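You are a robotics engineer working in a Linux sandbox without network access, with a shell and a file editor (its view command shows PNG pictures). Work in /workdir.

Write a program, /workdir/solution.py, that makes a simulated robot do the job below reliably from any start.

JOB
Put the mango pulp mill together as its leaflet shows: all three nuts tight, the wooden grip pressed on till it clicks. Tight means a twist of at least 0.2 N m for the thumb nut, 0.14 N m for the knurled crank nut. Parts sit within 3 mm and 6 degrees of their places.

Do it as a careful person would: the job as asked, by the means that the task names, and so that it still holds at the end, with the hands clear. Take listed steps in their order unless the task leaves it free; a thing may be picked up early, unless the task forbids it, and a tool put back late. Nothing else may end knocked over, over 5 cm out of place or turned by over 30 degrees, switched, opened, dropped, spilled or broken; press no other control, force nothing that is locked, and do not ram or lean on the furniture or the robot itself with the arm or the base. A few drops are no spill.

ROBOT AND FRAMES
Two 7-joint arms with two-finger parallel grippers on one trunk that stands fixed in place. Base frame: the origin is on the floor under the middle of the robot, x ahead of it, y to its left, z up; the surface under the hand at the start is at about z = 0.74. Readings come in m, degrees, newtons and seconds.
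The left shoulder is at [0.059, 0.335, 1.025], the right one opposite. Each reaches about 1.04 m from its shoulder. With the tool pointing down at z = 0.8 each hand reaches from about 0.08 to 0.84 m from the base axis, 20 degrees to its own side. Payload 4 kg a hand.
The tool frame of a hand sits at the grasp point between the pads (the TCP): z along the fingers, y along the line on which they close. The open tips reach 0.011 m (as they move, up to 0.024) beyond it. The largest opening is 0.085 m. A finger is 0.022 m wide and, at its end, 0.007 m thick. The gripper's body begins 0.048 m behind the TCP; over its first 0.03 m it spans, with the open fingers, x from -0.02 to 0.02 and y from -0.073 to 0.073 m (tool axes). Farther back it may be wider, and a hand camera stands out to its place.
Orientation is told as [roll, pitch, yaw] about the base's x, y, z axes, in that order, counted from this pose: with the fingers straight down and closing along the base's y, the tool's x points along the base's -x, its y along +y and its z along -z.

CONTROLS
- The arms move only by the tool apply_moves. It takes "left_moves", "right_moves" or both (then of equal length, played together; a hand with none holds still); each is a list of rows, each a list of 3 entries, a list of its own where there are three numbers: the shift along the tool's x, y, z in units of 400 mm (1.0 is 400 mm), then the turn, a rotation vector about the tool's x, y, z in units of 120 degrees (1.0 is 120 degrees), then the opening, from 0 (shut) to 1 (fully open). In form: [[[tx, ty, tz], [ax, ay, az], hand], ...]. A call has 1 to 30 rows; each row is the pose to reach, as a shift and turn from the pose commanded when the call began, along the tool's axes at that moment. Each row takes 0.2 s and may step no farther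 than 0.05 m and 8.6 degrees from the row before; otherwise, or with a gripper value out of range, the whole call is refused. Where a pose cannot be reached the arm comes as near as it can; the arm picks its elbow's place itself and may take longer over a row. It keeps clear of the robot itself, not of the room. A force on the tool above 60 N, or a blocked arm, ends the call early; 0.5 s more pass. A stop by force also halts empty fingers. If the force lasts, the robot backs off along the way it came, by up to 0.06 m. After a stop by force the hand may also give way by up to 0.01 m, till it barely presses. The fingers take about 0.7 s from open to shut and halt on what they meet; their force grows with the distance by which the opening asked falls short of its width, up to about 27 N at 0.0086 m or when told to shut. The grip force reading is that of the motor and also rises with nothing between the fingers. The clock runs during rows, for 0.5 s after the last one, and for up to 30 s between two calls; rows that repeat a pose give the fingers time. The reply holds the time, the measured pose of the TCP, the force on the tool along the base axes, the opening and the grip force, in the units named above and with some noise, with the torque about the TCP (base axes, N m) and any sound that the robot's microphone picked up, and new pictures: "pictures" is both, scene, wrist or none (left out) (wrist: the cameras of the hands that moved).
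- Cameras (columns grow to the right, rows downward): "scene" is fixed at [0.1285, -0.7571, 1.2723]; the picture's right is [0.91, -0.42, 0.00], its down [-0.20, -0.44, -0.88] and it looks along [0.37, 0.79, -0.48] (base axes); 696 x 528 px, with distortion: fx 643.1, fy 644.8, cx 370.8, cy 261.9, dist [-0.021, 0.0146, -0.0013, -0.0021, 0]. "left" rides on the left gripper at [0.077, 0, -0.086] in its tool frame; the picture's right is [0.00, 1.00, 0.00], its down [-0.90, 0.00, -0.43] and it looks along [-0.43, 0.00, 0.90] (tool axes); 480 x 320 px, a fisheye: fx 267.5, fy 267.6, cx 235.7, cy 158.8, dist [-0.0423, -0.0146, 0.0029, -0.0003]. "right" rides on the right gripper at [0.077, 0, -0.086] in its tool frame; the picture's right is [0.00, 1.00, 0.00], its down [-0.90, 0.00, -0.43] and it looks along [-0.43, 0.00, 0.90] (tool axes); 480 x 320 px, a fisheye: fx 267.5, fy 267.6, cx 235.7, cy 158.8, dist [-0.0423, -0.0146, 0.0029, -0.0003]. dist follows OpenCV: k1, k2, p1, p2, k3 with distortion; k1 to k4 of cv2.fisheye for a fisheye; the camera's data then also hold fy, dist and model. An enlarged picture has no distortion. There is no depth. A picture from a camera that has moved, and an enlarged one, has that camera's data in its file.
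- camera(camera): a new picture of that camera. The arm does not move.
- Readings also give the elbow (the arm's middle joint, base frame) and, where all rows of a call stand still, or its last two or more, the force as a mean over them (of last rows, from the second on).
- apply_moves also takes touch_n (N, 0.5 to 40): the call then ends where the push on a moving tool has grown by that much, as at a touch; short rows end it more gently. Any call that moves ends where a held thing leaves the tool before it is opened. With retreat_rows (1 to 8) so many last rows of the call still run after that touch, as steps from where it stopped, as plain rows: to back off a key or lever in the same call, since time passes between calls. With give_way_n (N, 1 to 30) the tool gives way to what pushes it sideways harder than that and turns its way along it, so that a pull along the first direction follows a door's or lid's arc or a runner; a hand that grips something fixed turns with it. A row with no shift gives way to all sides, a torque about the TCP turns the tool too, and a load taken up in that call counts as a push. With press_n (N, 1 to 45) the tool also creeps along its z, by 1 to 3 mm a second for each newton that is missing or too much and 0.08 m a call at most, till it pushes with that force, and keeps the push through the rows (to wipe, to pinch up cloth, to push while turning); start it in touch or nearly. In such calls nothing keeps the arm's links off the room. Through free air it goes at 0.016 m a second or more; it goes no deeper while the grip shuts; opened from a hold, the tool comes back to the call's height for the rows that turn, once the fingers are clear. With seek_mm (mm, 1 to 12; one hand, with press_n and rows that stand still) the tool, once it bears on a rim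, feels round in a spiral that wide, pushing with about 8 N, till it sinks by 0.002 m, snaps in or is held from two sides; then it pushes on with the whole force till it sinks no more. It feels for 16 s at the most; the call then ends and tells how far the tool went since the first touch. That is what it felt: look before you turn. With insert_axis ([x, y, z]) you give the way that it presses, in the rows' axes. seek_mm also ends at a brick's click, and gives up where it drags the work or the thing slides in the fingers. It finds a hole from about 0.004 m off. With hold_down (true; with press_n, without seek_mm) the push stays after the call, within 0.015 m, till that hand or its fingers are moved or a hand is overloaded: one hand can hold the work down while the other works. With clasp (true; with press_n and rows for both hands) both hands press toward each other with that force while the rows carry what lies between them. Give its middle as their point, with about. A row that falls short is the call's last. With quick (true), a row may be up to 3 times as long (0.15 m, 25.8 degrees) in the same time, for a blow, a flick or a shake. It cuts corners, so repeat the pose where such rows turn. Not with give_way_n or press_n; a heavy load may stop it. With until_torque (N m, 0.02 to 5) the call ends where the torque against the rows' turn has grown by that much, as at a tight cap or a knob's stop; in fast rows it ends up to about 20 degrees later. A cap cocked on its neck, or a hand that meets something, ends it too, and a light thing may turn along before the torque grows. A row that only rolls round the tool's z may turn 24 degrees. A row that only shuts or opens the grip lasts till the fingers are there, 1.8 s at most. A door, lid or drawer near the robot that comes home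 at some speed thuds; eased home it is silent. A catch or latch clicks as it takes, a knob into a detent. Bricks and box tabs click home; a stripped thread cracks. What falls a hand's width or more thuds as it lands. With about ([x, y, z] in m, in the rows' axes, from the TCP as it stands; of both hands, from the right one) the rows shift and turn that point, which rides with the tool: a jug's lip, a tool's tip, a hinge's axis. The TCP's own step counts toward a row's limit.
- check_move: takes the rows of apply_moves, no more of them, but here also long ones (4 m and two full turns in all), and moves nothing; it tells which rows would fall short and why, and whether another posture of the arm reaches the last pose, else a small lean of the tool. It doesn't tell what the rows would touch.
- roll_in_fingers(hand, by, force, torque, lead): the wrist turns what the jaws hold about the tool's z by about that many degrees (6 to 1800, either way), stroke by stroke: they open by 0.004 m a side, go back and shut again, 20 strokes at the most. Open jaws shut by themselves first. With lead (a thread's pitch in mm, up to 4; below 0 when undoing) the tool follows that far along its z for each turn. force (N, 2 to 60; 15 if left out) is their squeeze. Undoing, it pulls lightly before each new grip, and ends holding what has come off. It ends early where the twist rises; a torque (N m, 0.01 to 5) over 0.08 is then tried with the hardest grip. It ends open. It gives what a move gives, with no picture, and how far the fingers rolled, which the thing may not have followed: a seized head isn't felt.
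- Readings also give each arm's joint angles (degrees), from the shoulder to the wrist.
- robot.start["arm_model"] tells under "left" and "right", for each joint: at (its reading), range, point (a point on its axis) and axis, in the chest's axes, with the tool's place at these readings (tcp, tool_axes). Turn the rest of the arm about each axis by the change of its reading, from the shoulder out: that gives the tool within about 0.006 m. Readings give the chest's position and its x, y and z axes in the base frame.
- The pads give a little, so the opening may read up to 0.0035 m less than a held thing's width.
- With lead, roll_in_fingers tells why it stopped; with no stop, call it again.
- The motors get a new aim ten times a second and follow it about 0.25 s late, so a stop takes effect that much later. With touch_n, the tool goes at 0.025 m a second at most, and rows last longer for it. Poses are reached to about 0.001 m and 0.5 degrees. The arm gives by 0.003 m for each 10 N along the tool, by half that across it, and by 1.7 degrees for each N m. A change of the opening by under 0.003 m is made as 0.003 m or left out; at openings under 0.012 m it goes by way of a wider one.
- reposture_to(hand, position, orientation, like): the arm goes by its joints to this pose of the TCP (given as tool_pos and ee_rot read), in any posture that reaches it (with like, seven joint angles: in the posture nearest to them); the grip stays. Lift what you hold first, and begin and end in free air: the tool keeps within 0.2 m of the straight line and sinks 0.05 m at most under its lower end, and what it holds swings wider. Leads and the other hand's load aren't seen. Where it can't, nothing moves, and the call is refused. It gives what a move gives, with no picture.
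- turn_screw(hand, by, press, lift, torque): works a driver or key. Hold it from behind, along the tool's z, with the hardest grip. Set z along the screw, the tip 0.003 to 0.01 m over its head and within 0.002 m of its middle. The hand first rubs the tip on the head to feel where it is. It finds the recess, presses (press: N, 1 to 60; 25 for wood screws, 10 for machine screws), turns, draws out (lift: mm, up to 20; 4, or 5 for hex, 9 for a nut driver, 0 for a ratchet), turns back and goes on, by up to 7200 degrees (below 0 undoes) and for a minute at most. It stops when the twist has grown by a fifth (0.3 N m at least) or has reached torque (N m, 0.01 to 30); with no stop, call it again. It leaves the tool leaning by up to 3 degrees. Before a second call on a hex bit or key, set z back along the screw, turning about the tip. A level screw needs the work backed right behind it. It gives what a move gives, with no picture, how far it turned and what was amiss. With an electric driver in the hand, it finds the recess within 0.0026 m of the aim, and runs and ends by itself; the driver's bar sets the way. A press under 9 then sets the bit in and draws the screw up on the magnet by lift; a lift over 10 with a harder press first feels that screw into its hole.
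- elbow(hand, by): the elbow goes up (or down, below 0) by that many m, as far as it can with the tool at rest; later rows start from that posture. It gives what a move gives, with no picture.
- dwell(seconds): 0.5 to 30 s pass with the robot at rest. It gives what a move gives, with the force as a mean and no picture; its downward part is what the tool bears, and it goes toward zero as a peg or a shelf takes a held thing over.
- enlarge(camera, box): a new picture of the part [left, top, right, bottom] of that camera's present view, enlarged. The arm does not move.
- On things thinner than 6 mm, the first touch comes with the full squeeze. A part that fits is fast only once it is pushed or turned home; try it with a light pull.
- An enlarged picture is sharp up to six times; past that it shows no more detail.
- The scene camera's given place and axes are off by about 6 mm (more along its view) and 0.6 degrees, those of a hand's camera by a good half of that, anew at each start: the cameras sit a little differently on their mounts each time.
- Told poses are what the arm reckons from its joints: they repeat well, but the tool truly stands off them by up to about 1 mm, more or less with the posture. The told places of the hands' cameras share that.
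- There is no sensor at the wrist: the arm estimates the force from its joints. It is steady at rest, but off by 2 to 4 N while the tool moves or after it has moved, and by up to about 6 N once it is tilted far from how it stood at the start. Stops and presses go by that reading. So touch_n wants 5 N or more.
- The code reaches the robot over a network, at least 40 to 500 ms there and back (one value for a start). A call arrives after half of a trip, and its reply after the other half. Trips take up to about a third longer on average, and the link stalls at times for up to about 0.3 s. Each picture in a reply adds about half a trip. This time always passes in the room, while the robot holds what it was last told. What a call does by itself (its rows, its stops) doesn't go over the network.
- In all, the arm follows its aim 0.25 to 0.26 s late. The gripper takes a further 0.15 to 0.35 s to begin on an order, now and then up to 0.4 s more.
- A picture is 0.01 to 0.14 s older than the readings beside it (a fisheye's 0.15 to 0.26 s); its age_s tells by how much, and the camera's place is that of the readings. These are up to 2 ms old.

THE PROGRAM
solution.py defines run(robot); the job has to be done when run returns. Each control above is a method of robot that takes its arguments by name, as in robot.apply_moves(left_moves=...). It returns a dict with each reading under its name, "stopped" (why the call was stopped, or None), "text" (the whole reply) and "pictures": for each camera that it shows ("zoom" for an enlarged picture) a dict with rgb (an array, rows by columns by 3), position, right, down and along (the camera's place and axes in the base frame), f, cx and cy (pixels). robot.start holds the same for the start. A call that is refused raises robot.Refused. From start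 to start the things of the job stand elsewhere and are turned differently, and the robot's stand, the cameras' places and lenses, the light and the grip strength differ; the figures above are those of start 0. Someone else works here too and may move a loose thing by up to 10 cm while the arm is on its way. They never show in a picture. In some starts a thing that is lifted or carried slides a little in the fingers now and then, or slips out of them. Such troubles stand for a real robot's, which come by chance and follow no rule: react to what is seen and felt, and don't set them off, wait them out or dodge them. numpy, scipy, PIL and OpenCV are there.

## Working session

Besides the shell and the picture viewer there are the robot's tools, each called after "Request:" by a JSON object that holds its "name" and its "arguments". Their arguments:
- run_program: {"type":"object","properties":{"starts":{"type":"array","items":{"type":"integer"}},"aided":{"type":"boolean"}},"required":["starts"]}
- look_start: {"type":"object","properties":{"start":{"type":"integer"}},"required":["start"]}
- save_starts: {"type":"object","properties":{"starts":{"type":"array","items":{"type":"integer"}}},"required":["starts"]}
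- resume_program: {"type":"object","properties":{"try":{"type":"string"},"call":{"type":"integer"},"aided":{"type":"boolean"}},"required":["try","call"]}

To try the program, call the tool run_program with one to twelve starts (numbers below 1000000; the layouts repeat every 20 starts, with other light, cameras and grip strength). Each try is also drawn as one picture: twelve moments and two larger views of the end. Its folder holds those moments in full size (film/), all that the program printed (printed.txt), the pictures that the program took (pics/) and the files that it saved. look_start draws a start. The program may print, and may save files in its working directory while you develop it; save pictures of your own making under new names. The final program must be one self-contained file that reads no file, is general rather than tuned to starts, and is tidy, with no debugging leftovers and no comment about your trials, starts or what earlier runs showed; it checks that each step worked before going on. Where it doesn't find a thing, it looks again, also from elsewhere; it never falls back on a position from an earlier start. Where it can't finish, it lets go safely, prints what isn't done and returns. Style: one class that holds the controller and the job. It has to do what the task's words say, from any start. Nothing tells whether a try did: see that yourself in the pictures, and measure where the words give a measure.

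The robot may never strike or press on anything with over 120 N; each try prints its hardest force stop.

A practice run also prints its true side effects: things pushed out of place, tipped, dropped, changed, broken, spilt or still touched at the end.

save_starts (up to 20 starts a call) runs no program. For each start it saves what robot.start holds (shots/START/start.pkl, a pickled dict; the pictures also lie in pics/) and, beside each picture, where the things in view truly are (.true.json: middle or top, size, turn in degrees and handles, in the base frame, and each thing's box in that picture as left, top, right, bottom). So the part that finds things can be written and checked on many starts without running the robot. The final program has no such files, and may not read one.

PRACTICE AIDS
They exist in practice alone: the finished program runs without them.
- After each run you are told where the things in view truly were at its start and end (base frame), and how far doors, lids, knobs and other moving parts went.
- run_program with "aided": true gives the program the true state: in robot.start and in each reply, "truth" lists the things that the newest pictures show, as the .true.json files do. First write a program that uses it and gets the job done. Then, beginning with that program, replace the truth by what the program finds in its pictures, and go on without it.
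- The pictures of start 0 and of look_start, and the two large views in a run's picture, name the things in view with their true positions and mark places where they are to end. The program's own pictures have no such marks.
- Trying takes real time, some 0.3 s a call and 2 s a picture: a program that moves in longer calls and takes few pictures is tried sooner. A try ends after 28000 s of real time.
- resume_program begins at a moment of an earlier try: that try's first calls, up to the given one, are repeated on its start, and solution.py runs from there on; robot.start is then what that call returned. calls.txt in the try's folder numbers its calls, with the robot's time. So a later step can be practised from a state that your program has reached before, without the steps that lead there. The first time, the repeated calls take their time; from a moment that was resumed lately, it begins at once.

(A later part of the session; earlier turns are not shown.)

Request:
{"name": "run_program", "arguments": {"starts": [13,4,5,6,11,12,14,15,17,1,7,8], "aided": true}}

```text
start 13: the program ran to its end; ended at 1488 s after 393 calls; force stops 0; side effects: none; picture: runs/027_start13/film.png
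truly, at the start (base frame, m): pulp mill stand middle [0.428, -0.081, 0.832], turned -169.0 degrees; pulp cup middle [0.3, 0.085, 0.773], turned -91.0 degrees; mill hopper middle [0.457, 0.208, 0.779], turned -91.0 degrees; sieve disc middle [0.312, 0.21, 0.752], turned -91.0 degrees; mill paddle middle [0.43, 0.076, 0.787], turned -91.0 degrees; shaft sleeve middle [0.395, -0.232, 0.755], turned -87.0 degrees; mill bridge middle [0.474, -0.313, 0.772], turned -87.0 degrees; mill crank middle [0.4, -0.331, 0.759], turned -87.0 degrees; thumb nut middle [0.275, -0.243, 0.753], turned -87.0 degrees; thumb nut middle [0.279, -0.313, 0.753], turned -87.0 degrees; knurled crank nut middle [0.283, -0.393, 0.752], turned -87.0 degrees; crank grip middle [0.344, -0.405, 0.761], turned -87.0 degrees; mill crank tray middle [0.374, -0.318, 0.754], turned -87.0 degrees; pulp mill leaflet middle [0.694, -0.004, 0.873], turned -87.0 degrees; mill bowl tray middle [0.386, 0.154, 0.747], turned -91.0 degrees
truly, at the end (base frame, m): pulp mill stand middle [0.428, -0.08, 0.832], turned -169.0 degrees; pulp cup middle [0.429, -0.081, 0.783], turned -70.0 degrees; mill hopper middle [0.428, -0.081, 0.854], turned -70.0 degrees; sieve disc middle [0.428, -0.08, 0.858], turned -71.0 degrees; mill paddle middle [0.431, -0.071, 0.896], turned 69.0 degrees; shaft sleeve middle [0.428, -0.08, 0.892], turned 2.0 degrees; mill bridge middle [0.428, -0.081, 0.909], turned -170.0 degrees; mill crank middle [0.404, -0.086, 0.935], turned -168.0 degrees; thumb nut middle [0.506, -0.065, 0.922], turned -42.0 degrees; thumb nut middle [0.349, -0.096, 0.922], turned 32.0 degrees; knurled crank nut middle [0.427, -0.08, 0.937], turned -82.0 degrees; crank grip middle [0.379, -0.091, 0.946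], turned 139.0 degrees; mill crank tray middle [0.374, -0.318, 0.754], turned -87.0 degrees; mill bowl tray middle [0.386, 0.154, 0.747], turned -91.0 degrees
The mill is put together.

start 4: the program ran to its end; ended at 1273 s after 380 calls; force stops 0; side effects: none; picture: runs/027_start4/film.png
truly, at the start (base frame, m): pulp mill stand middle [0.509, -0.082, 0.832], turned -82.0 degrees; pulp cup middle [0.414, 0.105, 0.773], turned -87.0 degrees; mill hopper middle [0.562, 0.239, 0.779], turned -87.0 degrees; sieve disc middle [0.417, 0.23, 0.752], turned -87.0 degrees; mill paddle middle [0.545, 0.105, 0.787], turned -87.0 degrees; shaft sleeve middle [0.517, -0.285, 0.755], turned -98.0 degrees; mill bridge middle [0.579, -0.38, 0.772], turned -98.0 degrees; mill crank middle [0.503, -0.384, 0.759], turned -98.0 degrees; thumb nut middle [0.398, -0.273, 0.753], turned -98.0 degrees; thumb nut middle [0.388, -0.342, 0.753], turned -98.0 degrees; knurled crank nut middle [0.376, -0.422, 0.752], turned -98.0 degrees; crank grip middle [0.434, -0.445, 0.761], turned -98.0 degrees; mill crank tray middle [0.48, -0.366, 0.754], turned -98.0 degrees; mill bowl tray middle [0.495, 0.18, 0.747], turned -87.0 degrees; pulp mill leaflet middle [0.79, -0.035, 0.873], turned -84.0 degrees
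truly, at the end (base frame, m): pulp mill stand middle [0.508, -0.082, 0.832], turned -82.0 degrees; pulp cup middle [0.509, -0.082, 0.783], turned -69.0 degrees; mill hopper middle [0.508, -0.081, 0.854], turned -68.0 degrees; sieve disc middle [0.508, -0.081, 0.858], turned -68.0 degrees; mill paddle middle [0.501, -0.078, 0.896], turned 159.0 degrees; shaft sleeve middle [0.509, -0.082, 0.892], turned 81.0 degrees; mill bridge middle [0.508, -0.081, 0.909], turned -82.0 degrees; mill crank middle [0.513, -0.105, 0.935], turned -81.0 degrees; thumb nut middle [0.497, -0.003, 0.922], turned -133.0 degrees; thumb nut middle [0.519, -0.161, 0.922], turned -134.0 degrees; knurled crank nut middle [0.509, -0.081, 0.937], turned -8.0 degrees; crank grip middle [0.517, -0.131, 0.946], turned -145.0 degrees; mill crank tray middle [0.48, -0.366, 0.754], turned -98.0 degrees; mill bowl tray middle [0.495, 0.18, 0.747], turned -87.0 degrees
The mill is put together.

start 5: the program ran to its end; ended at 1330 s after 363 calls; force stops 0; side effects: none; picture: runs/027_start5/film.png
truly, at the start (base frame, m): pulp mill stand middle [0.43, -0.043, 0.832], turned -19.0 degrees; pulp cup middle [0.408, 0.157, 0.773], turned -91.0 degrees; mill hopper middle [0.566, 0.279, 0.779], turned -91.0 degrees; sieve disc middle [0.421, 0.282, 0.752], turned -91.0 degrees; mill paddle middle [0.538, 0.147, 0.787], turned -91.0 degrees; shaft sleeve middle [0.511, -0.262, 0.755], turned -91.0 degrees; mill bridge middle [0.584, -0.348, 0.772], turned -91.0 degrees; mill crank middle [0.509, -0.361, 0.759], turned -91.0 degrees; thumb nut middle [0.39, -0.265, 0.753], turned -91.0 degrees; thumb nut middle [0.39, -0.335, 0.753], turned -91.0 degrees; knurled crank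 nut middle [0.389, -0.415, 0.752], turned -91.0 degrees; crank grip middle [0.448, -0.431, 0.761], turned -91.0 degrees; mill crank tray middle [0.484, -0.347, 0.754], turned -91.0 degrees; mill bowl tray middle [0.495, 0.225, 0.747], turned -91.0 degrees; pulp mill leaflet middle [0.792, 0.012, 0.873], turned -96.0 degrees
truly, at the end (base frame, m): pulp mill stand middle [0.429, -0.043, 0.832], turned -19.0 degrees; pulp cup middle [0.429, -0.044, 0.783], turned -101.0 degrees; mill hopper middle [0.43, -0.043, 0.854], turned -99.0 degrees; sieve disc middle [0.43, -0.043, 0.858], turned -100.0 degrees; mill paddle middle [0.424, -0.049, 0.896], turned -138.0 degrees; shaft sleeve middle [0.431, -0.043, 0.892], turned 153.0 degrees; mill bridge middle [0.431, -0.043, 0.909], turned -19.0 degrees; mill crank middle [0.454, -0.05, 0.935], turned -17.0 degrees; thumb nut middle [0.505, -0.069, 0.922], turned -125.0 degrees; thumb nut middle [0.354, -0.017, 0.922], turned -123.0 degrees; knurled crank nut middle [0.431, -0.043, 0.937], turned 66.0 degrees; crank grip middle [0.479, -0.058, 0.946], turned -73.0 degrees; mill crank tray middle [0.485, -0.347, 0.754], turned -91.0 degrees; mill bowl tray middle [0.495, 0.225, 0.747], turned -91.0 degrees
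The mill is put together.

start 6: the program ran to its end; ended at 1297 s after 370 calls; force stops 0; side effects: none; picture: runs/027_start6/film.png
truly, at the start (base frame, m): pulp mill stand middle [0.459, -0.007, 0.832], turned -19.0 degrees; pulp cup middle [0.412, 0.205, 0.773], turned -89.0 degrees; mill hopper middle [0.565, 0.332, 0.779], turned -89.0 degrees; sieve disc middle [0.42, 0.33, 0.752], turned -89.0 degrees; mill paddle middle [0.542, 0.2, 0.787], turned -89.0 degrees; shaft sleeve middle [0.5, -0.202, 0.755], turned -93.0 degrees; mill bridge middle [0.57, -0.291, 0.772], turned -93.0 degrees; mill crank middle [0.494, -0.301, 0.759], turned -93.0 degrees; thumb nut middle [0.38, -0.2, 0.753], turned -93.0 degrees; thumb nut middle [0.376, -0.27, 0.753], turned -93.0 degrees; knurled crank nut middle [0.371, -0.35, 0.752], turned -93.0 degrees; crank grip middle [0.43, -0.368, 0.761], turned -93.0 degrees; mill crank tray middle [0.47, -0.286, 0.754], turned -93.0 degrees; mill bowl tray middle [0.496, 0.276, 0.747], turned -89.0 degrees
truly, at the end (base frame, m): pulp mill stand middle [0.459, -0.007, 0.832], turned -19.0 degrees; pulp cup middle [0.459, -0.008, 0.783], turned -99.0 degrees; mill hopper middle [0.459, -0.007, 0.854], turned -98.0 degrees; sieve disc middle [0.459, -0.008, 0.858], turned -98.0 degrees; mill paddle middle [0.453, -0.014, 0.896], turned -139.0 degrees; shaft sleeve middle [0.46, -0.008, 0.892], turned 147.0 degrees; mill bridge middle [0.459, -0.008, 0.909], turned -20.0 degrees; mill crank middle [0.482, -0.016, 0.935], turned -19.0 degrees; thumb nut middle [0.384, 0.019, 0.922], turned -127.0 degrees; thumb nut middle [0.535, -0.034, 0.922], turned -128.0 degrees; knurled crank nut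 middle [0.46, -0.008, 0.937], turned 57.0 degrees; crank grip middle [0.507, -0.024, 0.946], turned -76.0 degrees; mill crank tray middle [0.47, -0.286, 0.754], turned -93.0 degrees; mill bowl tray middle [0.496, 0.276, 0.747], turned -89.0 degrees
The mill is put together.

start 11: the program ran to its end; ended at 1499 s after 396 calls; force stops 0; side effects: none; picture: runs/027_start11/film.png
truly, at the start (base frame, m): pulp mill stand middle [0.364, 0.004, 0.832], turned -42.0 degrees; pulp cup middle [0.364, 0.196, 0.773], turned -89.0 degrees; mill hopper middle [0.517, 0.323, 0.779], turned -89.0 degrees; sieve disc middle [0.372, 0.321, 0.752], turned -89.0 degrees; mill paddle middle [0.494, 0.19, 0.787], turned -89.0 degrees; shaft sleeve middle [0.451, -0.179, 0.755], turned -95.0 degrees; mill bridge middle [0.519, -0.27, 0.772], turned -95.0 degrees; mill crank middle [0.443, -0.278, 0.759], turned -95.0 degrees; thumb nut middle [0.331, -0.174, 0.753], turned -95.0 degrees; thumb nut middle [0.326, -0.244, 0.753], turned -95.0 degrees; knurled crank nut middle [0.319, -0.323, 0.752], turned -95.0 degrees; crank grip middle [0.378, -0.343, 0.761], turned -95.0 degrees; mill bowl tray middle [0.448, 0.267, 0.747], turned -89.0 degrees; mill crank tray middle [0.42, -0.261, 0.754], turned -95.0 degrees; pulp mill leaflet middle [0.756, 0.012, 0.873], turned -96.0 degrees
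truly, at the end (base frame, m): pulp mill stand middle [0.364, 0.004, 0.832], turned -42.0 degrees; pulp cup middle [0.364, 0.004, 0.783], turned -32.0 degrees; mill hopper middle [0.363, 0.004, 0.854], turned -30.0 degrees; sieve disc middle [0.364, 0.005, 0.858], turned -35.0 degrees; mill paddle middle [0.356, 0.002, 0.896], turned -164.0 degrees; shaft sleeve middle [0.366, 0.005, 0.892], turned 124.0 degrees; mill bridge middle [0.364, 0.005, 0.909], turned -42.0 degrees; mill crank middle [0.382, -0.012, 0.935], turned -47.0 degrees; thumb nut middle [0.304, 0.057, 0.922], turned -127.0 degrees; thumb nut middle [0.423, -0.049, 0.922], turned -125.0 degrees; knurled crank nut middle [0.365, 0.005, 0.937], turned 47.0 degrees; crank grip middle [0.399, -0.031, 0.946], turned -106.0 degrees; mill crank tray middle [0.42, -0.261, 0.754], turned -95.0 degrees; mill bowl tray middle [0.448, 0.267, 0.747], turned -89.0 degrees
The mill is put together.

start 12: the program ran to its end; ended at 1276 s after 370 calls; force stops 0; side effects: none; picture: runs/027_start12/film.png
truly, at the start (base frame, m): pulp mill stand middle [0.454, -0.016, 0.832], turned 165.0 degrees; pulp cup middle [0.341, 0.228, 0.773], turned -96.0 degrees; mill hopper middle [0.508, 0.336, 0.779], turned -96.0 degrees; sieve disc middle [0.364, 0.351, 0.752], turned -96.0 degrees; mill paddle middle [0.47, 0.207, 0.787], turned -96.0 degrees; shaft sleeve middle [0.436, -0.185, 0.755], turned -89.0 degrees; mill bridge middle [0.512, -0.269, 0.772], turned -89.0 degrees; mill crank middle [0.437, -0.284, 0.759], turned -89.0 degrees; thumb nut middle [0.316, -0.191, 0.753], turned -89.0 degrees; thumb nut middle [0.316, -0.261, 0.753], turned -89.0 degrees; knurled crank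 nut middle [0.317, -0.341, 0.752], turned -89.0 degrees; crank grip middle [0.377, -0.356, 0.761], turned -89.0 degrees; pulp mill leaflet middle [0.75, -0.005, 0.873], turned -77.0 degrees; mill bowl tray middle [0.433, 0.288, 0.747], turned -96.0 degrees; mill crank tray middle [0.412, -0.27, 0.754], turned -89.0 degrees
truly, at the end (base frame, m): pulp mill stand middle [0.453, -0.016, 0.832], turned 165.0 degrees; pulp cup middle [0.453, -0.016, 0.783], turned -99.0 degrees; mill hopper middle [0.454, -0.015, 0.854], turned -101.0 degrees; sieve disc middle [0.454, -0.016, 0.858], turned -103.0 degrees; mill paddle middle [0.46, -0.009, 0.896], turned 44.0 degrees; shaft sleeve middle [0.454, -0.016, 0.892], turned -29.0 degrees; mill bridge middle [0.454, -0.015, 0.909], turned -15.0 degrees; mill crank middle [0.43, -0.01, 0.935], turned 167.0 degrees; thumb nut middle [0.531, -0.037, 0.922], turned -121.0 degrees; thumb nut middle [0.376, 0.005, 0.922], turned -121.0 degrees; knurled crank nut middle [0.453, -0.016, 0.937], turned -124.0 degrees; crank grip middle [0.405, -0.004, 0.946], turned 112.0 degrees; mill bowl tray middle [0.433, 0.288, 0.747], turned -96.0 degrees; mill crank tray middle [0.412, -0.27, 0.754], turned -89.0 degrees; ripe mango bottle middle [0.535, -0.66, 0.814], turned -40.0 degrees
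The mill is put together.

start 14: the program ran to its end; ended at 1423 s after 408 calls; force stops 0; side effects: none; picture: runs/027_start14/film.png
truly, at the start (base frame, m): pulp mill stand middle [0.421, -0.023, 0.832], turned 163.0 degrees; pulp cup middle [0.399, 0.158, 0.773], turned -92.0 degrees; mill hopper middle [0.558, 0.278, 0.779], turned -92.0 degrees; sieve disc middle [0.413, 0.282, 0.752], turned -92.0 degrees; mill paddle middle [0.529, 0.146, 0.787], turned -92.0 degrees; shaft sleeve middle [0.486, -0.218, 0.755], turned -89.0 degrees; mill bridge middle [0.563, -0.302, 0.772], turned -89.0 degrees; mill crank middle [0.488, -0.317, 0.759], turned -89.0 degrees; thumb nut middle [0.366, -0.225, 0.753], turned -89.0 degrees; thumb nut middle [0.368, -0.295, 0.753], turned -89.0 degrees; knurled crank nut middle [0.369, -0.375, 0.752], turned -89.0 degrees; crank grip middle [0.43, -0.389, 0.761], turned -89.0 degrees; mill crank tray middle [0.463, -0.303, 0.754], turned -89.0 degrees; mill bowl tray middle [0.486, 0.225, 0.747], turned -92.0 degrees
truly, at the end (base frame, m): pulp mill stand middle [0.421, -0.023, 0.832], turned 163.0 degrees; pulp cup middle [0.421, -0.023, 0.783], turned -98.0 degrees; mill hopper middle [0.421, -0.023, 0.854], turned -99.0 degrees; sieve disc middle [0.42, -0.023, 0.858], turned -101.0 degrees; mill paddle middle [0.427, -0.017, 0.896], turned 42.0 degrees; shaft sleeve middle [0.42, -0.024, 0.892], turned -27.0 degrees; mill bridge middle [0.42, -0.023, 0.909], turned -17.0 degrees; mill crank middle [0.397, -0.016, 0.935], turned 163.0 degrees; thumb nut middle [0.344, 0.0, 0.922], turned -119.0 degrees; thumb nut middle [0.498, -0.045, 0.922], turned -119.0 degrees; knurled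 crank nut middle [0.42, -0.023, 0.937], turned -104.0 degrees; crank grip middle [0.372, -0.008, 0.946], turned 107.0 degrees; mill crank tray middle [0.463, -0.303, 0.754], turned -89.0 degrees; mill bowl tray middle [0.486, 0.225, 0.747], turned -92.0 degrees
The mill is put together.

start 15: the program ran to its end; ended at 1370 s after 370 calls; force stops 0; side effects: none; picture: runs/027_start15/film.png
truly, at the start (base frame, m): pulp mill stand middle [0.463, -0.056, 0.832], turned -166.0 degrees; pulp cup middle [0.357, 0.176, 0.773], turned -92.0 degrees; mill hopper middle [0.518, 0.294, 0.779], turned -92.0 degrees; sieve disc middle [0.373, 0.301, 0.752], turned -92.0 degrees; mill paddle middle [0.487, 0.163, 0.787], turned -92.0 degrees; shaft sleeve middle [0.459, -0.203, 0.755], turned -90.0 degrees; mill bridge middle [0.534, -0.287, 0.772], turned -90.0 degrees; mill crank middle [0.459, -0.302, 0.759], turned -90.0 degrees; thumb nut middle [0.339, -0.208, 0.753], turned -90.0 degrees; thumb nut middle [0.339, -0.278, 0.753], turned -90.0 degrees; knurled crank nut middle [0.339, -0.358, 0.752], turned -90.0 degrees; crank grip middle [0.4, -0.373, 0.761], turned -90.0 degrees; mill crank tray middle [0.434, -0.288, 0.754], turned -90.0 degrees; mill bowl tray middle [0.445, 0.242, 0.747], turned -92.0 degrees; pulp mill leaflet middle [0.757, -0.052, 0.873], turned -104.0 degrees
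truly, at the end (base frame, m): pulp mill stand middle [0.463, -0.056, 0.832], turned -166.0 degrees; pulp cup middle [0.463, -0.058, 0.783], turned -69.0 degrees; mill hopper middle [0.463, -0.056, 0.854], turned -69.0 degrees; sieve disc middle [0.464, -0.056, 0.858], turned -69.0 degrees; mill paddle middle [0.466, -0.048, 0.896], turned 73.0 degrees; shaft sleeve middle [0.463, -0.057, 0.892], turned 3.0 degrees; mill bridge middle [0.464, -0.056, 0.909], turned -166.0 degrees; mill crank middle [0.44, -0.064, 0.935], turned -164.0 degrees; thumb nut middle [0.54, -0.037, 0.922], turned -120.0 degrees; thumb nut middle [0.385, -0.076, 0.922], turned -120.0 degrees; knurled crank nut middle [0.463, -0.057, 0.937], turned -89.0 degrees; crank grip middle [0.415, -0.071, 0.946], turned 141.0 degrees; mill bowl tray middle [0.445, 0.242, 0.747], turned -92.0 degrees; mill crank tray middle [0.434, -0.288, 0.754], turned -90.0 degrees; ripe mango bottle middle [0.535, -0.71, 0.814], turned -40.0 degrees
The mill is put together.

start 17: the program ran to its end; ended at 1468 s after 393 calls; force stops 0; side effects: none; picture: runs/027_start17/film.png
truly, at the start (base frame, m): pulp mill stand middle [0.506, -0.039, 0.832], turned 4.0 degrees; pulp cup middle [0.397, 0.187, 0.773], turned -94.0 degrees; mill hopper middle [0.561, 0.299, 0.779], turned -94.0 degrees; sieve disc middle [0.416, 0.31, 0.752], turned -94.0 degrees; mill paddle middle [0.526, 0.17, 0.787], turned -94.0 degrees; shaft sleeve middle [0.523, -0.25, 0.755], turned -99.0 degrees; mill bridge middle [0.583, -0.346, 0.772], turned -99.0 degrees; mill crank middle [0.507, -0.348, 0.759], turned -99.0 degrees; thumb nut middle [0.404, -0.236, 0.753], turned -99.0 degrees; thumb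 nut middle [0.393, -0.305, 0.753], turned -99.0 degrees; knurled crank nut middle [0.38, -0.384, 0.752], turned -99.0 degrees; crank grip middle [0.437, -0.408, 0.761], turned -99.0 degrees; mill crank tray middle [0.485, -0.33, 0.754], turned -99.0 degrees; mill bowl tray middle [0.487, 0.25, 0.747], turned -94.0 degrees; pulp mill leaflet middle [0.762, -0.058, 0.873], turned -91.0 degrees; ripe mango bottle middle [0.585, -0.71, 0.814], turned -40.0 degrees
truly, at the end (base frame, m): pulp mill stand middle [0.506, -0.039, 0.832], turned 4.0 degrees; pulp cup middle [0.506, -0.041, 0.783], turned -80.0 degrees; mill hopper middle [0.505, -0.038, 0.854], turned -79.0 degrees; sieve disc middle [0.505, -0.038, 0.858], turned -83.0 degrees; mill paddle middle [0.501, -0.046, 0.896], turned -116.0 degrees; shaft sleeve middle [0.505, -0.037, 0.892], turned 161.0 degrees; mill bridge middle [0.505, -0.038, 0.909], turned -176.0 degrees; mill crank middle [0.53, -0.036, 0.935], turned 3.0 degrees; thumb nut middle [0.586, -0.034, 0.922], turned -130.0 degrees; thumb nut middle [0.426, -0.044, 0.922], turned -129.0 degrees; knurled crank nut middle [0.506, -0.037, 0.937], turned 80.0 degrees; crank grip middle [0.555, -0.035, 0.946], turned -57.0 degrees; mill crank tray middle [0.485, -0.33, 0.754], turned -99.0 degrees; mill bowl tray middle [0.487, 0.249, 0.747], turned -94.0 degrees
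The mill is put together.

start 1: the program ran to its end; ended at 1408 s after 501 calls; force stops 0; side effects: none; picture: runs/027_start1/film.png
truly, at the start (base frame, m): pulp mill stand middle [0.408, 0.047, 0.832], turned -21.0 degrees; pulp cup middle [0.302, 0.297, 0.773], turned -89.0 degrees; mill hopper middle [0.456, 0.423, 0.779], turned -89.0 degrees; sieve disc middle [0.311, 0.422, 0.752], turned -89.0 degrees; mill paddle middle [0.433, 0.291, 0.787], turned -89.0 degrees; shaft sleeve middle [0.418, -0.16, 0.755], turned -87.0 degrees; mill bridge middle [0.497, -0.241, 0.772], turned -87.0 degrees; mill crank middle [0.422, -0.259, 0.759], turned -87.0 degrees; thumb nut middle [0.298, -0.17, 0.753], turned -87.0 degrees; thumb nut middle [0.301, -0.24, 0.753], turned -87.0 degrees; knurled crank nut middle [0.305, -0.32, 0.752], turned -87.0 degrees; crank grip middle [0.366, -0.332, 0.761], turned -87.0 degrees; pulp mill leaflet middle [0.668, 0.103, 0.873], turned -88.0 degrees; mill crank tray middle [0.397, -0.246, 0.754], turned -87.0 degrees; mill bowl tray middle [0.387, 0.368, 0.747], turned -89.0 degrees
truly, at the end (base frame, m): pulp mill stand middle [0.408, 0.047, 0.832], turned -21.0 degrees; pulp cup middle [0.408, 0.047, 0.783], turned -102.0 degrees; mill hopper middle [0.408, 0.047, 0.854], turned -100.0 degrees; sieve disc middle [0.408, 0.047, 0.858], turned -101.0 degrees; mill paddle middle [0.414, 0.04, 0.896], turned -51.0 degrees; shaft sleeve middle [0.408, 0.047, 0.892], turned -122.0 degrees; mill bridge middle [0.408, 0.047, 0.909], turned -22.0 degrees; mill crank middle [0.413, 0.071, 0.934], turned 77.0 degrees; thumb nut middle [0.333, 0.076, 0.922], turned -121.0 degrees; thumb nut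 middle [0.482, 0.018, 0.922], turned -119.0 degrees; knurled crank nut middle [0.412, 0.018, 0.864], turned -49.0 degrees; crank grip middle [0.366, -0.332, 0.761], turned -87.0 degrees; mill bowl tray middle [0.387, 0.368, 0.747], turned -89.0 degrees; mill crank tray middle [0.397, -0.246, 0.754], turned -87.0 degrees; ripe mango bottle middle [0.485, -0.61, 0.814], turned -40.0 degrees; pulp mill leaflet middle [0.668, 0.103, 0.873], turned -88.0 degrees
Stopped because the crank nut could not be picked up. Not done: crank nut, grip, turning the crank along the bridge.

start 7: the program ran to its end; ended at 1437 s after 419 calls; force stops 0; side effects: none; picture: runs/027_start7/film.png
truly, at the start (base frame, m): pulp mill stand middle [0.716, -0.039, 0.832], turned -78.0 degrees; pulp cup middle [0.546, 0.183, 0.773], turned -93.0 degrees; mill hopper middle [0.708, 0.298, 0.779], turned -93.0 degrees; sieve disc middle [0.564, 0.307, 0.752], turned -93.0 degrees; mill paddle middle [0.676, 0.168, 0.787], turned -93.0 degrees; shaft sleeve middle [0.643, -0.229, 0.755], turned -90.0 degrees; mill bridge middle [0.718, -0.314, 0.772], turned -90.0 degrees; mill crank middle [0.643, -0.328, 0.759], turned -90.0 degrees; thumb nut middle [0.523, -0.234, 0.753], turned -90.0 degrees; thumb nut middle [0.523, -0.304, 0.753], turned -90.0 degrees; knurled crank nut middle [0.523, -0.384, 0.752], turned -90.0 degrees; crank grip middle [0.583, -0.399, 0.761], turned -90.0 degrees; mill crank tray middle [0.618, -0.314, 0.754], turned -90.0 degrees; mill bowl tray middle [0.635, 0.247, 0.747], turned -93.0 degrees
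truly, at the end (base frame, m): pulp mill stand middle [0.59, -0.042, 0.832], turned -76.0 degrees; pulp cup middle [0.59, -0.042, 0.783], turned -69.0 degrees; mill hopper middle [0.59, -0.042, 0.854], turned -69.0 degrees; sieve disc middle [0.591, -0.042, 0.858], turned -71.0 degrees; mill paddle middle [0.583, -0.04, 0.896], turned 164.0 degrees; shaft sleeve middle [0.592, -0.042, 0.892], turned 94.0 degrees; mill bridge middle [0.591, -0.042, 0.909], turned -76.0 degrees; mill crank middle [0.597, -0.067, 0.935], turned -76.0 degrees; thumb nut middle [0.609, -0.119, 0.922], turned -124.0 degrees; thumb nut middle [0.571, 0.036, 0.922], turned -122.0 degrees; knurled crank nut middle [0.591, -0.043, 0.937], turned -15.0 degrees; crank grip middle [0.603, -0.092, 0.946], turned -133.0 degrees; mill crank tray middle [0.618, -0.314, 0.754], turned -90.0 degrees; mill bowl tray middle [0.635, 0.247, 0.747], turned -93.0 degrees
The mill is put together.

start 8: the program ran to its end; ended at 1296 s after 399 calls; force stops 0; side effects: none; picture: runs/027_start8/film.png
truly, at the start (base frame, m): pulp mill stand middle [0.42, 0.068, 0.832], turned 108.0 degrees; pulp cup middle [0.413, 0.264, 0.773], turned -88.0 degrees; mill hopper middle [0.564, 0.394, 0.779], turned -88.0 degrees; sieve disc middle [0.419, 0.389, 0.752], turned -88.0 degrees; mill paddle middle [0.543, 0.261, 0.787], turned -88.0 degrees; shaft sleeve middle [0.519, -0.123, 0.755], turned -87.0 degrees; mill bridge middle [0.598, -0.204, 0.772], turned -87.0 degrees; mill crank middle [0.523, -0.222, 0.759], turned -87.0 degrees; thumb nut middle [0.399, -0.133, 0.753], turned -87.0 degrees; thumb nut middle [0.402, -0.203, 0.753], turned -87.0 degrees; knurled crank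 nut middle [0.406, -0.283, 0.752], turned -87.0 degrees; crank grip middle [0.467, -0.295, 0.761], turned -87.0 degrees; mill bowl tray middle [0.495, 0.337, 0.747], turned -88.0 degrees; mill crank tray middle [0.498, -0.209, 0.754], turned -87.0 degrees; pulp mill leaflet middle [0.809, 0.064, 0.873], turned -96.0 degrees
truly, at the end (base frame, m): pulp mill stand middle [0.42, 0.068, 0.832], turned 108.0 degrees; pulp cup middle [0.42, 0.067, 0.783], turned -60.0 degrees; mill hopper middle [0.42, 0.068, 0.854], turned -60.0 degrees; sieve disc middle [0.421, 0.068, 0.858], turned -58.0 degrees; mill paddle middle [0.43, 0.067, 0.896], turned -11.0 degrees; shaft sleeve middle [0.422, 0.069, 0.893], turned -83.0 degrees; mill bridge middle [0.42, 0.069, 0.909], turned -72.0 degrees; mill crank middle [0.413, 0.092, 0.935], turned 109.0 degrees; thumb nut middle [0.395, 0.144, 0.922], turned -120.0 degrees; thumb nut middle [0.445, -0.008, 0.922], turned -122.0 degrees; knurled crank nut middle [0.421, 0.068, 0.937], turned 178.0 degrees; crank grip middle [0.404, 0.116, 0.946], turned 56.0 degrees; mill crank tray middle [0.498, -0.209, 0.754], turned -87.0 degrees; mill bowl tray middle [0.495, 0.337, 0.747], turned -88.0 degrees
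The mill is put together.
```

```bash
cd /workdir && sed -n '/MOUNT_CRANK_NUT/,$p' runs/027_start1/log.txt | cut -c1-240 | grep -v "TRUE" | head -75
```

```text
MOUNT_CRANK_NUT
TAKE crank nut
SURVEY crank nut
  #244 t805 r apply  (403.2 -43.8 1020.3 | 0.0 3.3 171.8) F [1.7, 2.0, 0.2] Mz 0.03 w 36.3 j67 70 -51 el 166 -246 1423
  #245 t808 r apply  (398.7 -104.9 1037.1 | -0.1 6.0 -130.5) F [-0.4, 0.1, 0.6] Mz -0.01 w 36.3 j67 67 16 el 132 -303 1438
  #246 t810 r apply  (393.8 -166.0 1053.2 | 0.2 8.7 -72.6) F [-1.2, 0.4, -2.0] Mz -0.12 w 36.3 j67 74 89 el 126 -326 1440
  #247 t812 r apply  (391.8 -196.3 1061.5 | 0.2 10.0 -43.9) F [-0.6, 0.3, -0.7] Mz -0.01 w 36.3 j67 82 120 el 139 -332 1438
  #248 t814 r apply  (389.9 -227.3 1070.2 | 0.0 11.7 -14.9) F [0.2, 0.4, 0.1] Mz 0.04 w 36.3 j67 89 149 el 157 -337 1434
  SPOT crank nut (304 -318 -0) (522 -377 -0) (620 -170 -0) (816 -8 -0)
  FIT112 crank nut (305.5 -318.8 744.6 | 0.0 0.0 0.0) d [0.38, 0.96, 0.57] sup 0.49 n 84
  FIT113 sleeve (304.8 -320.7 742.6 | 0.0 0.0 0.0) d [-0.03, -0.58, -1.45] sup 0.34 n 148
  FIT114 grip (305.0 -320.5 744.0 | 0.0 0.0 0.0) d [0.08, 0.24, 0.01] sup 0.37 n 115
  FIT115 crank nut (514.0 -374.2 744.1 | 0.0 0.0 0.0) d [-0.27, -0.43, 0.14] sup 0.28 n 82
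  FIT116 sleeve (518.0 -375.4 743.6 | 0.0 0.0 0.0) d [-0.55, 0.75, -0.36] sup 0.23 n 141
  FIT117 grip (519.1 -377.2 743.6 | 0.0 0.0 0.0) d [-0.01, 0.19, -0.37] sup 0.18 n 111
  SPOT grip (364 -332 -0) (544 -128 -0) (489 -384 -0) (663 -377 -0)
  FIT118 grip (365.3 -331.3 745.8 | 0.0 0.0 0.0) d [-0.46, 0.69, 1.8] sup 0.84 n 114
  FIT119 sleeve (364.4 -336.6 744.0 | 0.0 0.0 0.0) d [-0.32, -0.15, 0.05] sup 0.21 n 148
  FIT120 crank nut (364.0 -338.8 743.9 | 0.0 0.0 0.0) d [-0.05, 0.2, -0.09] sup 0.51 n 83
  FIT121 grip (365.5 -331.8 744.0 | 0.0 0.0 0.0) d [0.06, -0.01, 0.0] sup 0.78 n 114
  #253 t818 r apply  (450.1 -172.0 1069.8 | 0.0 2.8 -15.1) F [1.0, 0.1, -0.5] Mz 0.08 w 36.3 j67 83 139 el 188 -319 1425
  SPOT crank nut (304 -318 -0) (740 -26 -0) (698 -342 -0) (758 -119 -0)
  FIT122 crank nut (304.0 -320.5 744.6 | 0.0 0.0 0.0) d [0.04, -0.08, 0.64] sup 0.68 n 82
  FIT123 sleeve (304.4 -320.2 743.3 | 0.0 0.0 0.0) d [-0.16, -0.96, -0.7] sup 0.25 n 146
  FIT124 grip (310.2 -313.8 744.1 | 0.0 0.0 0.0) d [-0.14, -0.33, 0.09] sup 0.34 n 114
  FIT125 crank nut (303.8 -320.8 744.0 | 0.0 0.0 0.0) d [-0.01, -0.01, 0.0] sup 0.70 n 82
CHOOSE_GRASP crank nut
  GRASP (303.8 -320.8 744.0 | 0.0 0.0 0.0) tilt 0 (-35, 4) room 12.0
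  #256 t821 r apply  (378.5 -248.0 1032.2 | 0.3 3.2 -24.9) F [1.7, 0.9, -0.6] Mz 0.04 w 42.4 j67 73 142 el 107 -337 1443
  #257 t823 r apply  (307.0 -323.6 994.9 | 0.0 4.0 -35.0) F [1.0, 0.1, -0.2] Mz 0.01 w 42.4 j67 67 148 el 44 -333 1445
  #258 t825 r apply  (306.8 -323.9 805.3 | -0.2 4.1 -35.0) F [1.2, 0.5, -0.6] Mz 0.06 w 42.4 j67 22 144 el 224 -357 1411
  FIT126 crank nut (304.7 -319.8 744.9 | 0.0 0.0 0.0) d [-0.16, -0.02, 0.91] sup 0.83 n 81
  FIT127 sleeve (299.2 -317.8 744.8 | 0.0 0.0 0.0) d [-0.01, -0.02, 0.75] sup 0.27 n 143
  FIT128 grip (302.6 -314.7 743.9 | 0.0 0.0 0.0) d [-0.1, -0.44, -0.13] sup 0.29 n 111
  FIT129 crank nut (305.1 -320.0 744.0 | 0.0 0.0 0.0) d [0.06, 0.0, 0.0] sup 0.84 n 81
  #260 t828 r apply  (307.7 -321.8 790.1 | -0.2 4.1 -35.0) F [1.2, 1.0, -0.4] Mz 0.08 w 42.4 j67 18 142 el 245 -356 1402
  #261 t829 r apply {'touch_n': 9} (306.6 -321.1 771.9 | 0.1 3.7 -35.0) F [-0.6, 1.0, 1.0] Mz 0.04 w 42.4 j67 13 142 el 268 -356 1390
  #262 t831 r apply  (306.5 -321.1 772.0 | 0.1 3.7 -35.0) F [-0.6, 1.0, 1.0] Mz 0.03 w 21.6 j67 13 142 el 268 -356 1390
  #263 t833 r apply  (306.6 -320.9 998.1 | 0.1 3.7 -35.0) F [-1.0, 0.2, -1.2] Mz -0.07 w 21.6 j67 67 148 el 40 -332 1445
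  #264 t836 r apply  (410.6 46.3 995.2 | -0.1 3.7 -60.1) F [-0.9, 1.4, -1.5] Mz 0.0 w 21.6 j67 73 68 el 243 -216 1386
  #265 t837 r apply  (409.7 46.0 991.3 | -0.1 3.7 -60.1) F [-0.4, 0.3, 0.2] Mz 0.09 w 21.6 j67 72 68 el 243 -216 1386
  FIT130 stand (410.9 44.1 740.0 | 0.0 0.0 158.7) d [-0.22, -0.64, 0.0] sup 0.30 n 71
FIND_STAND right
  #267 t839 r apply  (410.0 46.2 997.7 | 0.0 3.7 -60.1) F [-0.2, -0.8, -0.6] Mz -0.07 w 21.6 j67 74 68 el 242 -217 1387
  #268 t842 r apply  (429.6 -12.4 1069.3 | 0.2 5.7 -14.9) F [-0.6, 1.2, -1.3] Mz -0.02 w 21.6 j67 90 116 el 257 -262 1391
  SPOT stand (404 47 159)
  FIT131 stand (407.9 48.0 740.0 | 0.0 0.0 157.8) d [-1.08, -1.08, 0.0] sup 0.62 n 149
  FIT132 stand (408.5 48.3 740.0 | 0.0 0.0 157.7) d [-0.2, -0.53, 0.0] sup 0.61 n 193
  #272 t847 r apply  (408.6 46.7 996.7 | 0.1 3.8 -60.1) F [0.8, -0.5, 0.1] Mz 0.05 w 21.6 j67 73 68 el 242 -219 1387
  #273 t849 r apply  (409.9 46.9 992.0 | 0.1 3.9 -60.1) F [0.1, -0.7, -0.9] Mz 0.08 w 21.6 j67 72 68 el 245 -218 1386
  FIT133 stand (412.4 44.7 740.0 | 0.0 0.0 157.8) d [1.34, -0.29, 0.0] sup 0.41 n 80
FIND_STAND right
  #275 t850 r apply  (410.3 47.0 997.0 | 0.1 3.9 -60.1) F [0.7, -0.5, -1.2] Mz 0.03 w 21.6 j67 73 68 el 243 -219 1387
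  #276 t853 r apply  (429.6 -11.7 1069.7 | -0.2 5.6 -14.8) F [0.4, 0.2, -0.5] Mz 0.01 w 21.6 j67 90 116 el 259 -261 1389
  SPOT stand (404 47 159)
  FIT134 stand (407.7 48.5 740.0 | 0.0 0.0 157.7) d [-0.83, -0.52, 0.0] sup 0.72 n 148
  FIT135 stand (407.8 48.4 740.0 | 0.0 0.0 157.8) d [-0.7, -0.04, 0.0] sup 0.64 n 192
  #280 t859 r apply  (408.2 47.1 997.6 | 0.2 3.7 -59.8) F [0.0, 0.3, -0.1] Mz -0.02 w 21.6 j67 73 67 el 243 -220 1387
  #281 t860 r apply  (408.7 45.9 991.3 | 0.2 3.7 -60.3) F [-0.1, 1.7, 0.6] Mz 0.06 w 21.6 j67 72 67 el 244 -220 1387
  FIT136 stand (410.4 46.0 740.0 | 0.0 0.0 158.5) d [-0.7, 0.99, 0.0] sup 0.42 n 93
FIND_STAND right
  #283 t862 r apply  (408.4 46.1 996.6 | 0.2 3.7 -60.2) F [-0.1, 1.0, 0.0] Mz -0.08 w 21.6 j67 73 67 el 243 -220 1387
  #284 t865 r apply  (431.0 -11.7 1069.9 | 0.0 5.9 -14.9) F [-0.2, 0.3, -1.1] Mz -0.01 w 21.6 j67 90 117 el 259 -260 1389
  SPOT stand (403 46 159)
  FIT137 stand (408.6 46.6 740.0 | 0.0 0.0 158.8) d [-1.63, 0.24, 0.0] sup 0.50 n 113
  FIT138 stand (411.5 46.7 740.0 | 0.0 0.0 159.4) d [1.24, 0.1, 0.0] sup 0.57 n 138
  #288 t870 r apply  (412.0 44.6 996.4 | 0.2 3.4 -60.2) F [0.5, -0.4, -0.1] Mz -0.04 w 21.6 j67 73 68 el 243 -218 1387
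  #289 t872 r apply  (412.6 45.7 991.9 | 0.0 3.7 -59.7) F [-0.9, -0.3, 0.2] Mz 0.09 w 21.6 j67 73 68 el 246 -217 1385
  FIT139 stand (412.7 45.2 740.0 | 0.0 0.0 159.4) d [1.18, 0.15, 0.0] sup 0.39 n 114
FIND_STAND right
  #291 t873 r apply  (412.7 45.5 997.0 | 0.0 3.7 -59.7) F [-0.8, -0.4, -0.4] Mz 0.01 w 21.6 j67 74 68 el 244 -218 1386
  #292 t876 r apply  (429.7 -12.4 1069.9 | 0.0 5.7 -15.0) F [-0.8, 1.2, -1.4] Mz 0.03 w 21.6 j67 90 116 el 258 -262 1390
  SPOT stand (403 46 159)
  FIT140 stand (407.9 48.1 740.0 | 0.0 0.0 157.8) d [-1.0, -0.87, 0.0] sup 0.68 n 146
  FIT141 stand (408.7 48.5 740.0 | 0.0 0.0 157.5) d [0.03, -0.41, 0.0] sup 0.64 n 191
```

```bash
cd /workdir && for d in runs/027_*; do echo "== $d  $(grep -c '!!!' $d/log.txt) troubles, $(grep -c ' elbow' $d/log.txt) elbow calls, max left elbow $(grep ' l [a-z]* .* el ' $d/log.txt | sed 's/.* el //' | awk '{print $2}' | sort -n | tail -1)"; grep '!!!' $d/log.txt | cut -c1-150 | head -4; grep "^REL" $d/log.txt | grep -v "swung\|centred" | sed 's/stand.* crank \([-0-9.]*\) paddle.*crank-paddle/true crank \1 lag/' | cut -c1-100; done
```

```text
== runs/027_start1  2 troubles, 1 elbow calls, max left elbow 548
!!! screw Lost the crank nut came off its stud
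!!! take Failed the crank nut could not be picked up
== runs/027_start11  0 troubles, 0 elbow calls, max left elbow 476
REL lag seen 12.7 heading 84.6 true crank 84.0 lag 12.0 nut-paddle -150.0
REL shifted true crank 71.0 lag -2.0 nut-paddle -149.0
REL lag seen -2.3 heading 70.8 true crank 71.0 lag -2.0 nut-paddle -149.0
== runs/027_start12  0 troubles, 1 elbow calls, max left elbow 476
REL lag seen 11.4 heading 83.1 true crank 83.0 lag 11.0 nut-paddle -165.0
REL shifted true crank 70.0 lag 2.0 nut-paddle -169.0
REL lag seen 2.3 heading 71.3 true crank 71.0 lag 2.0 nut-paddle -169.0
== runs/027_start13  0 troubles, 1 elbow calls, max left elbow 421
REL lag seen 11.4 heading 83.1 true crank 83.0 lag 11.0 nut-paddle -145.0
REL shifted true crank 71.0 lag 3.0 nut-paddle -152.0
REL lag seen 2.6 heading 71.0 true crank 71.0 lag 3.0 nut-paddle -151.0
== runs/027_start14  0 troubles, 0 elbow calls, max left elbow 425
REL lag seen 12.2 heading 83.2 true crank 83.0 lag 12.0 nut-paddle -137.0
REL shifted true crank 70.0 lag 0.0 nut-paddle -147.0
REL lag seen 0.6 heading 71.2 true crank 71.0 lag 1.0 nut-paddle -146.0
== runs/027_start15  0 troubles, 0 elbow calls, max left elbow 410
REL lag seen 11.3 heading 87.7 true crank 88.0 lag 12.0 nut-paddle -141.0
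REL shifted true crank 75.0 lag 4.0 nut-paddle -161.0
REL lag seen 3.5 heading 75.9 true crank 76.0 lag 4.0 nut-paddle -161.0
== runs/027_start17  1 troubles, 0 elbow calls, max left elbow 437
!!! mount_paddle Lost the paddle slipped out of the hand
REL lag seen 11.4 heading 83.5 true crank 84.0 lag 12.0 nut-paddle -155.0
REL shifted true crank 71.0 lag -2.0 nut-paddle -165.0
REL lag seen -1.0 heading 71.8 true crank 72.0 lag -1.0 nut-paddle -164.0
== runs/027_start4  0 troubles, 0 elbow calls, max left elbow 356
REL lag seen 12.9 heading 85.1 true crank 85.0 lag 12.0 nut-paddle -175.0
REL shifted true crank 71.0 lag 0.0 nut-paddle -166.0
REL lag seen 0.6 heading 72.6 true crank 72.0 lag 0.0 nut-paddle -166.0
== runs/027_start5  0 troubles, 0 elbow calls, max left elbow 403
REL lag seen 11.5 heading 84.0 true crank 84.0 lag 11.0 nut-paddle -155.0
REL shifted true crank 71.0 lag 1.0 nut-paddle -156.0
REL lag seen 0.8 heading 72.7 true crank 73.0 lag 1.0 nut-paddle -157.0
== runs/027_start6  0 troubles, 1 elbow calls, max left elbow 501
REL lag seen 11.6 heading 82.9 true crank 82.0 lag 11.0 nut-paddle -156.0
REL shifted true crank 71.0 lag 1.0 nut-paddle -164.0
REL lag seen 0.8 heading 71.3 true crank 71.0 lag 1.0 nut-paddle -164.0
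== runs/027_start7  0 troubles, 0 elbow calls, max left elbow 444
REL lag seen 11.2 heading 83.8 true crank 84.0 lag 12.0 nut-paddle -154.0
REL shifted true crank 72.0 lag 0.0 nut-paddle -179.0
REL lag seen -0.2 heading 73.2 true crank 73.0 lag 0.0 nut-paddle -179.0
== runs/027_start8  0 troubles, 1 elbow calls, max left elbow 566
REL lag seen 11.4 heading 84.3 true crank 84.0 lag 11.0 nut-paddle -178.0
REL shifted true crank 73.0 lag 0.0 nut-paddle -171.0
REL lag seen -0.0 heading 73.6 true crank 73.0 lag -1.0 nut-paddle -172.0
```

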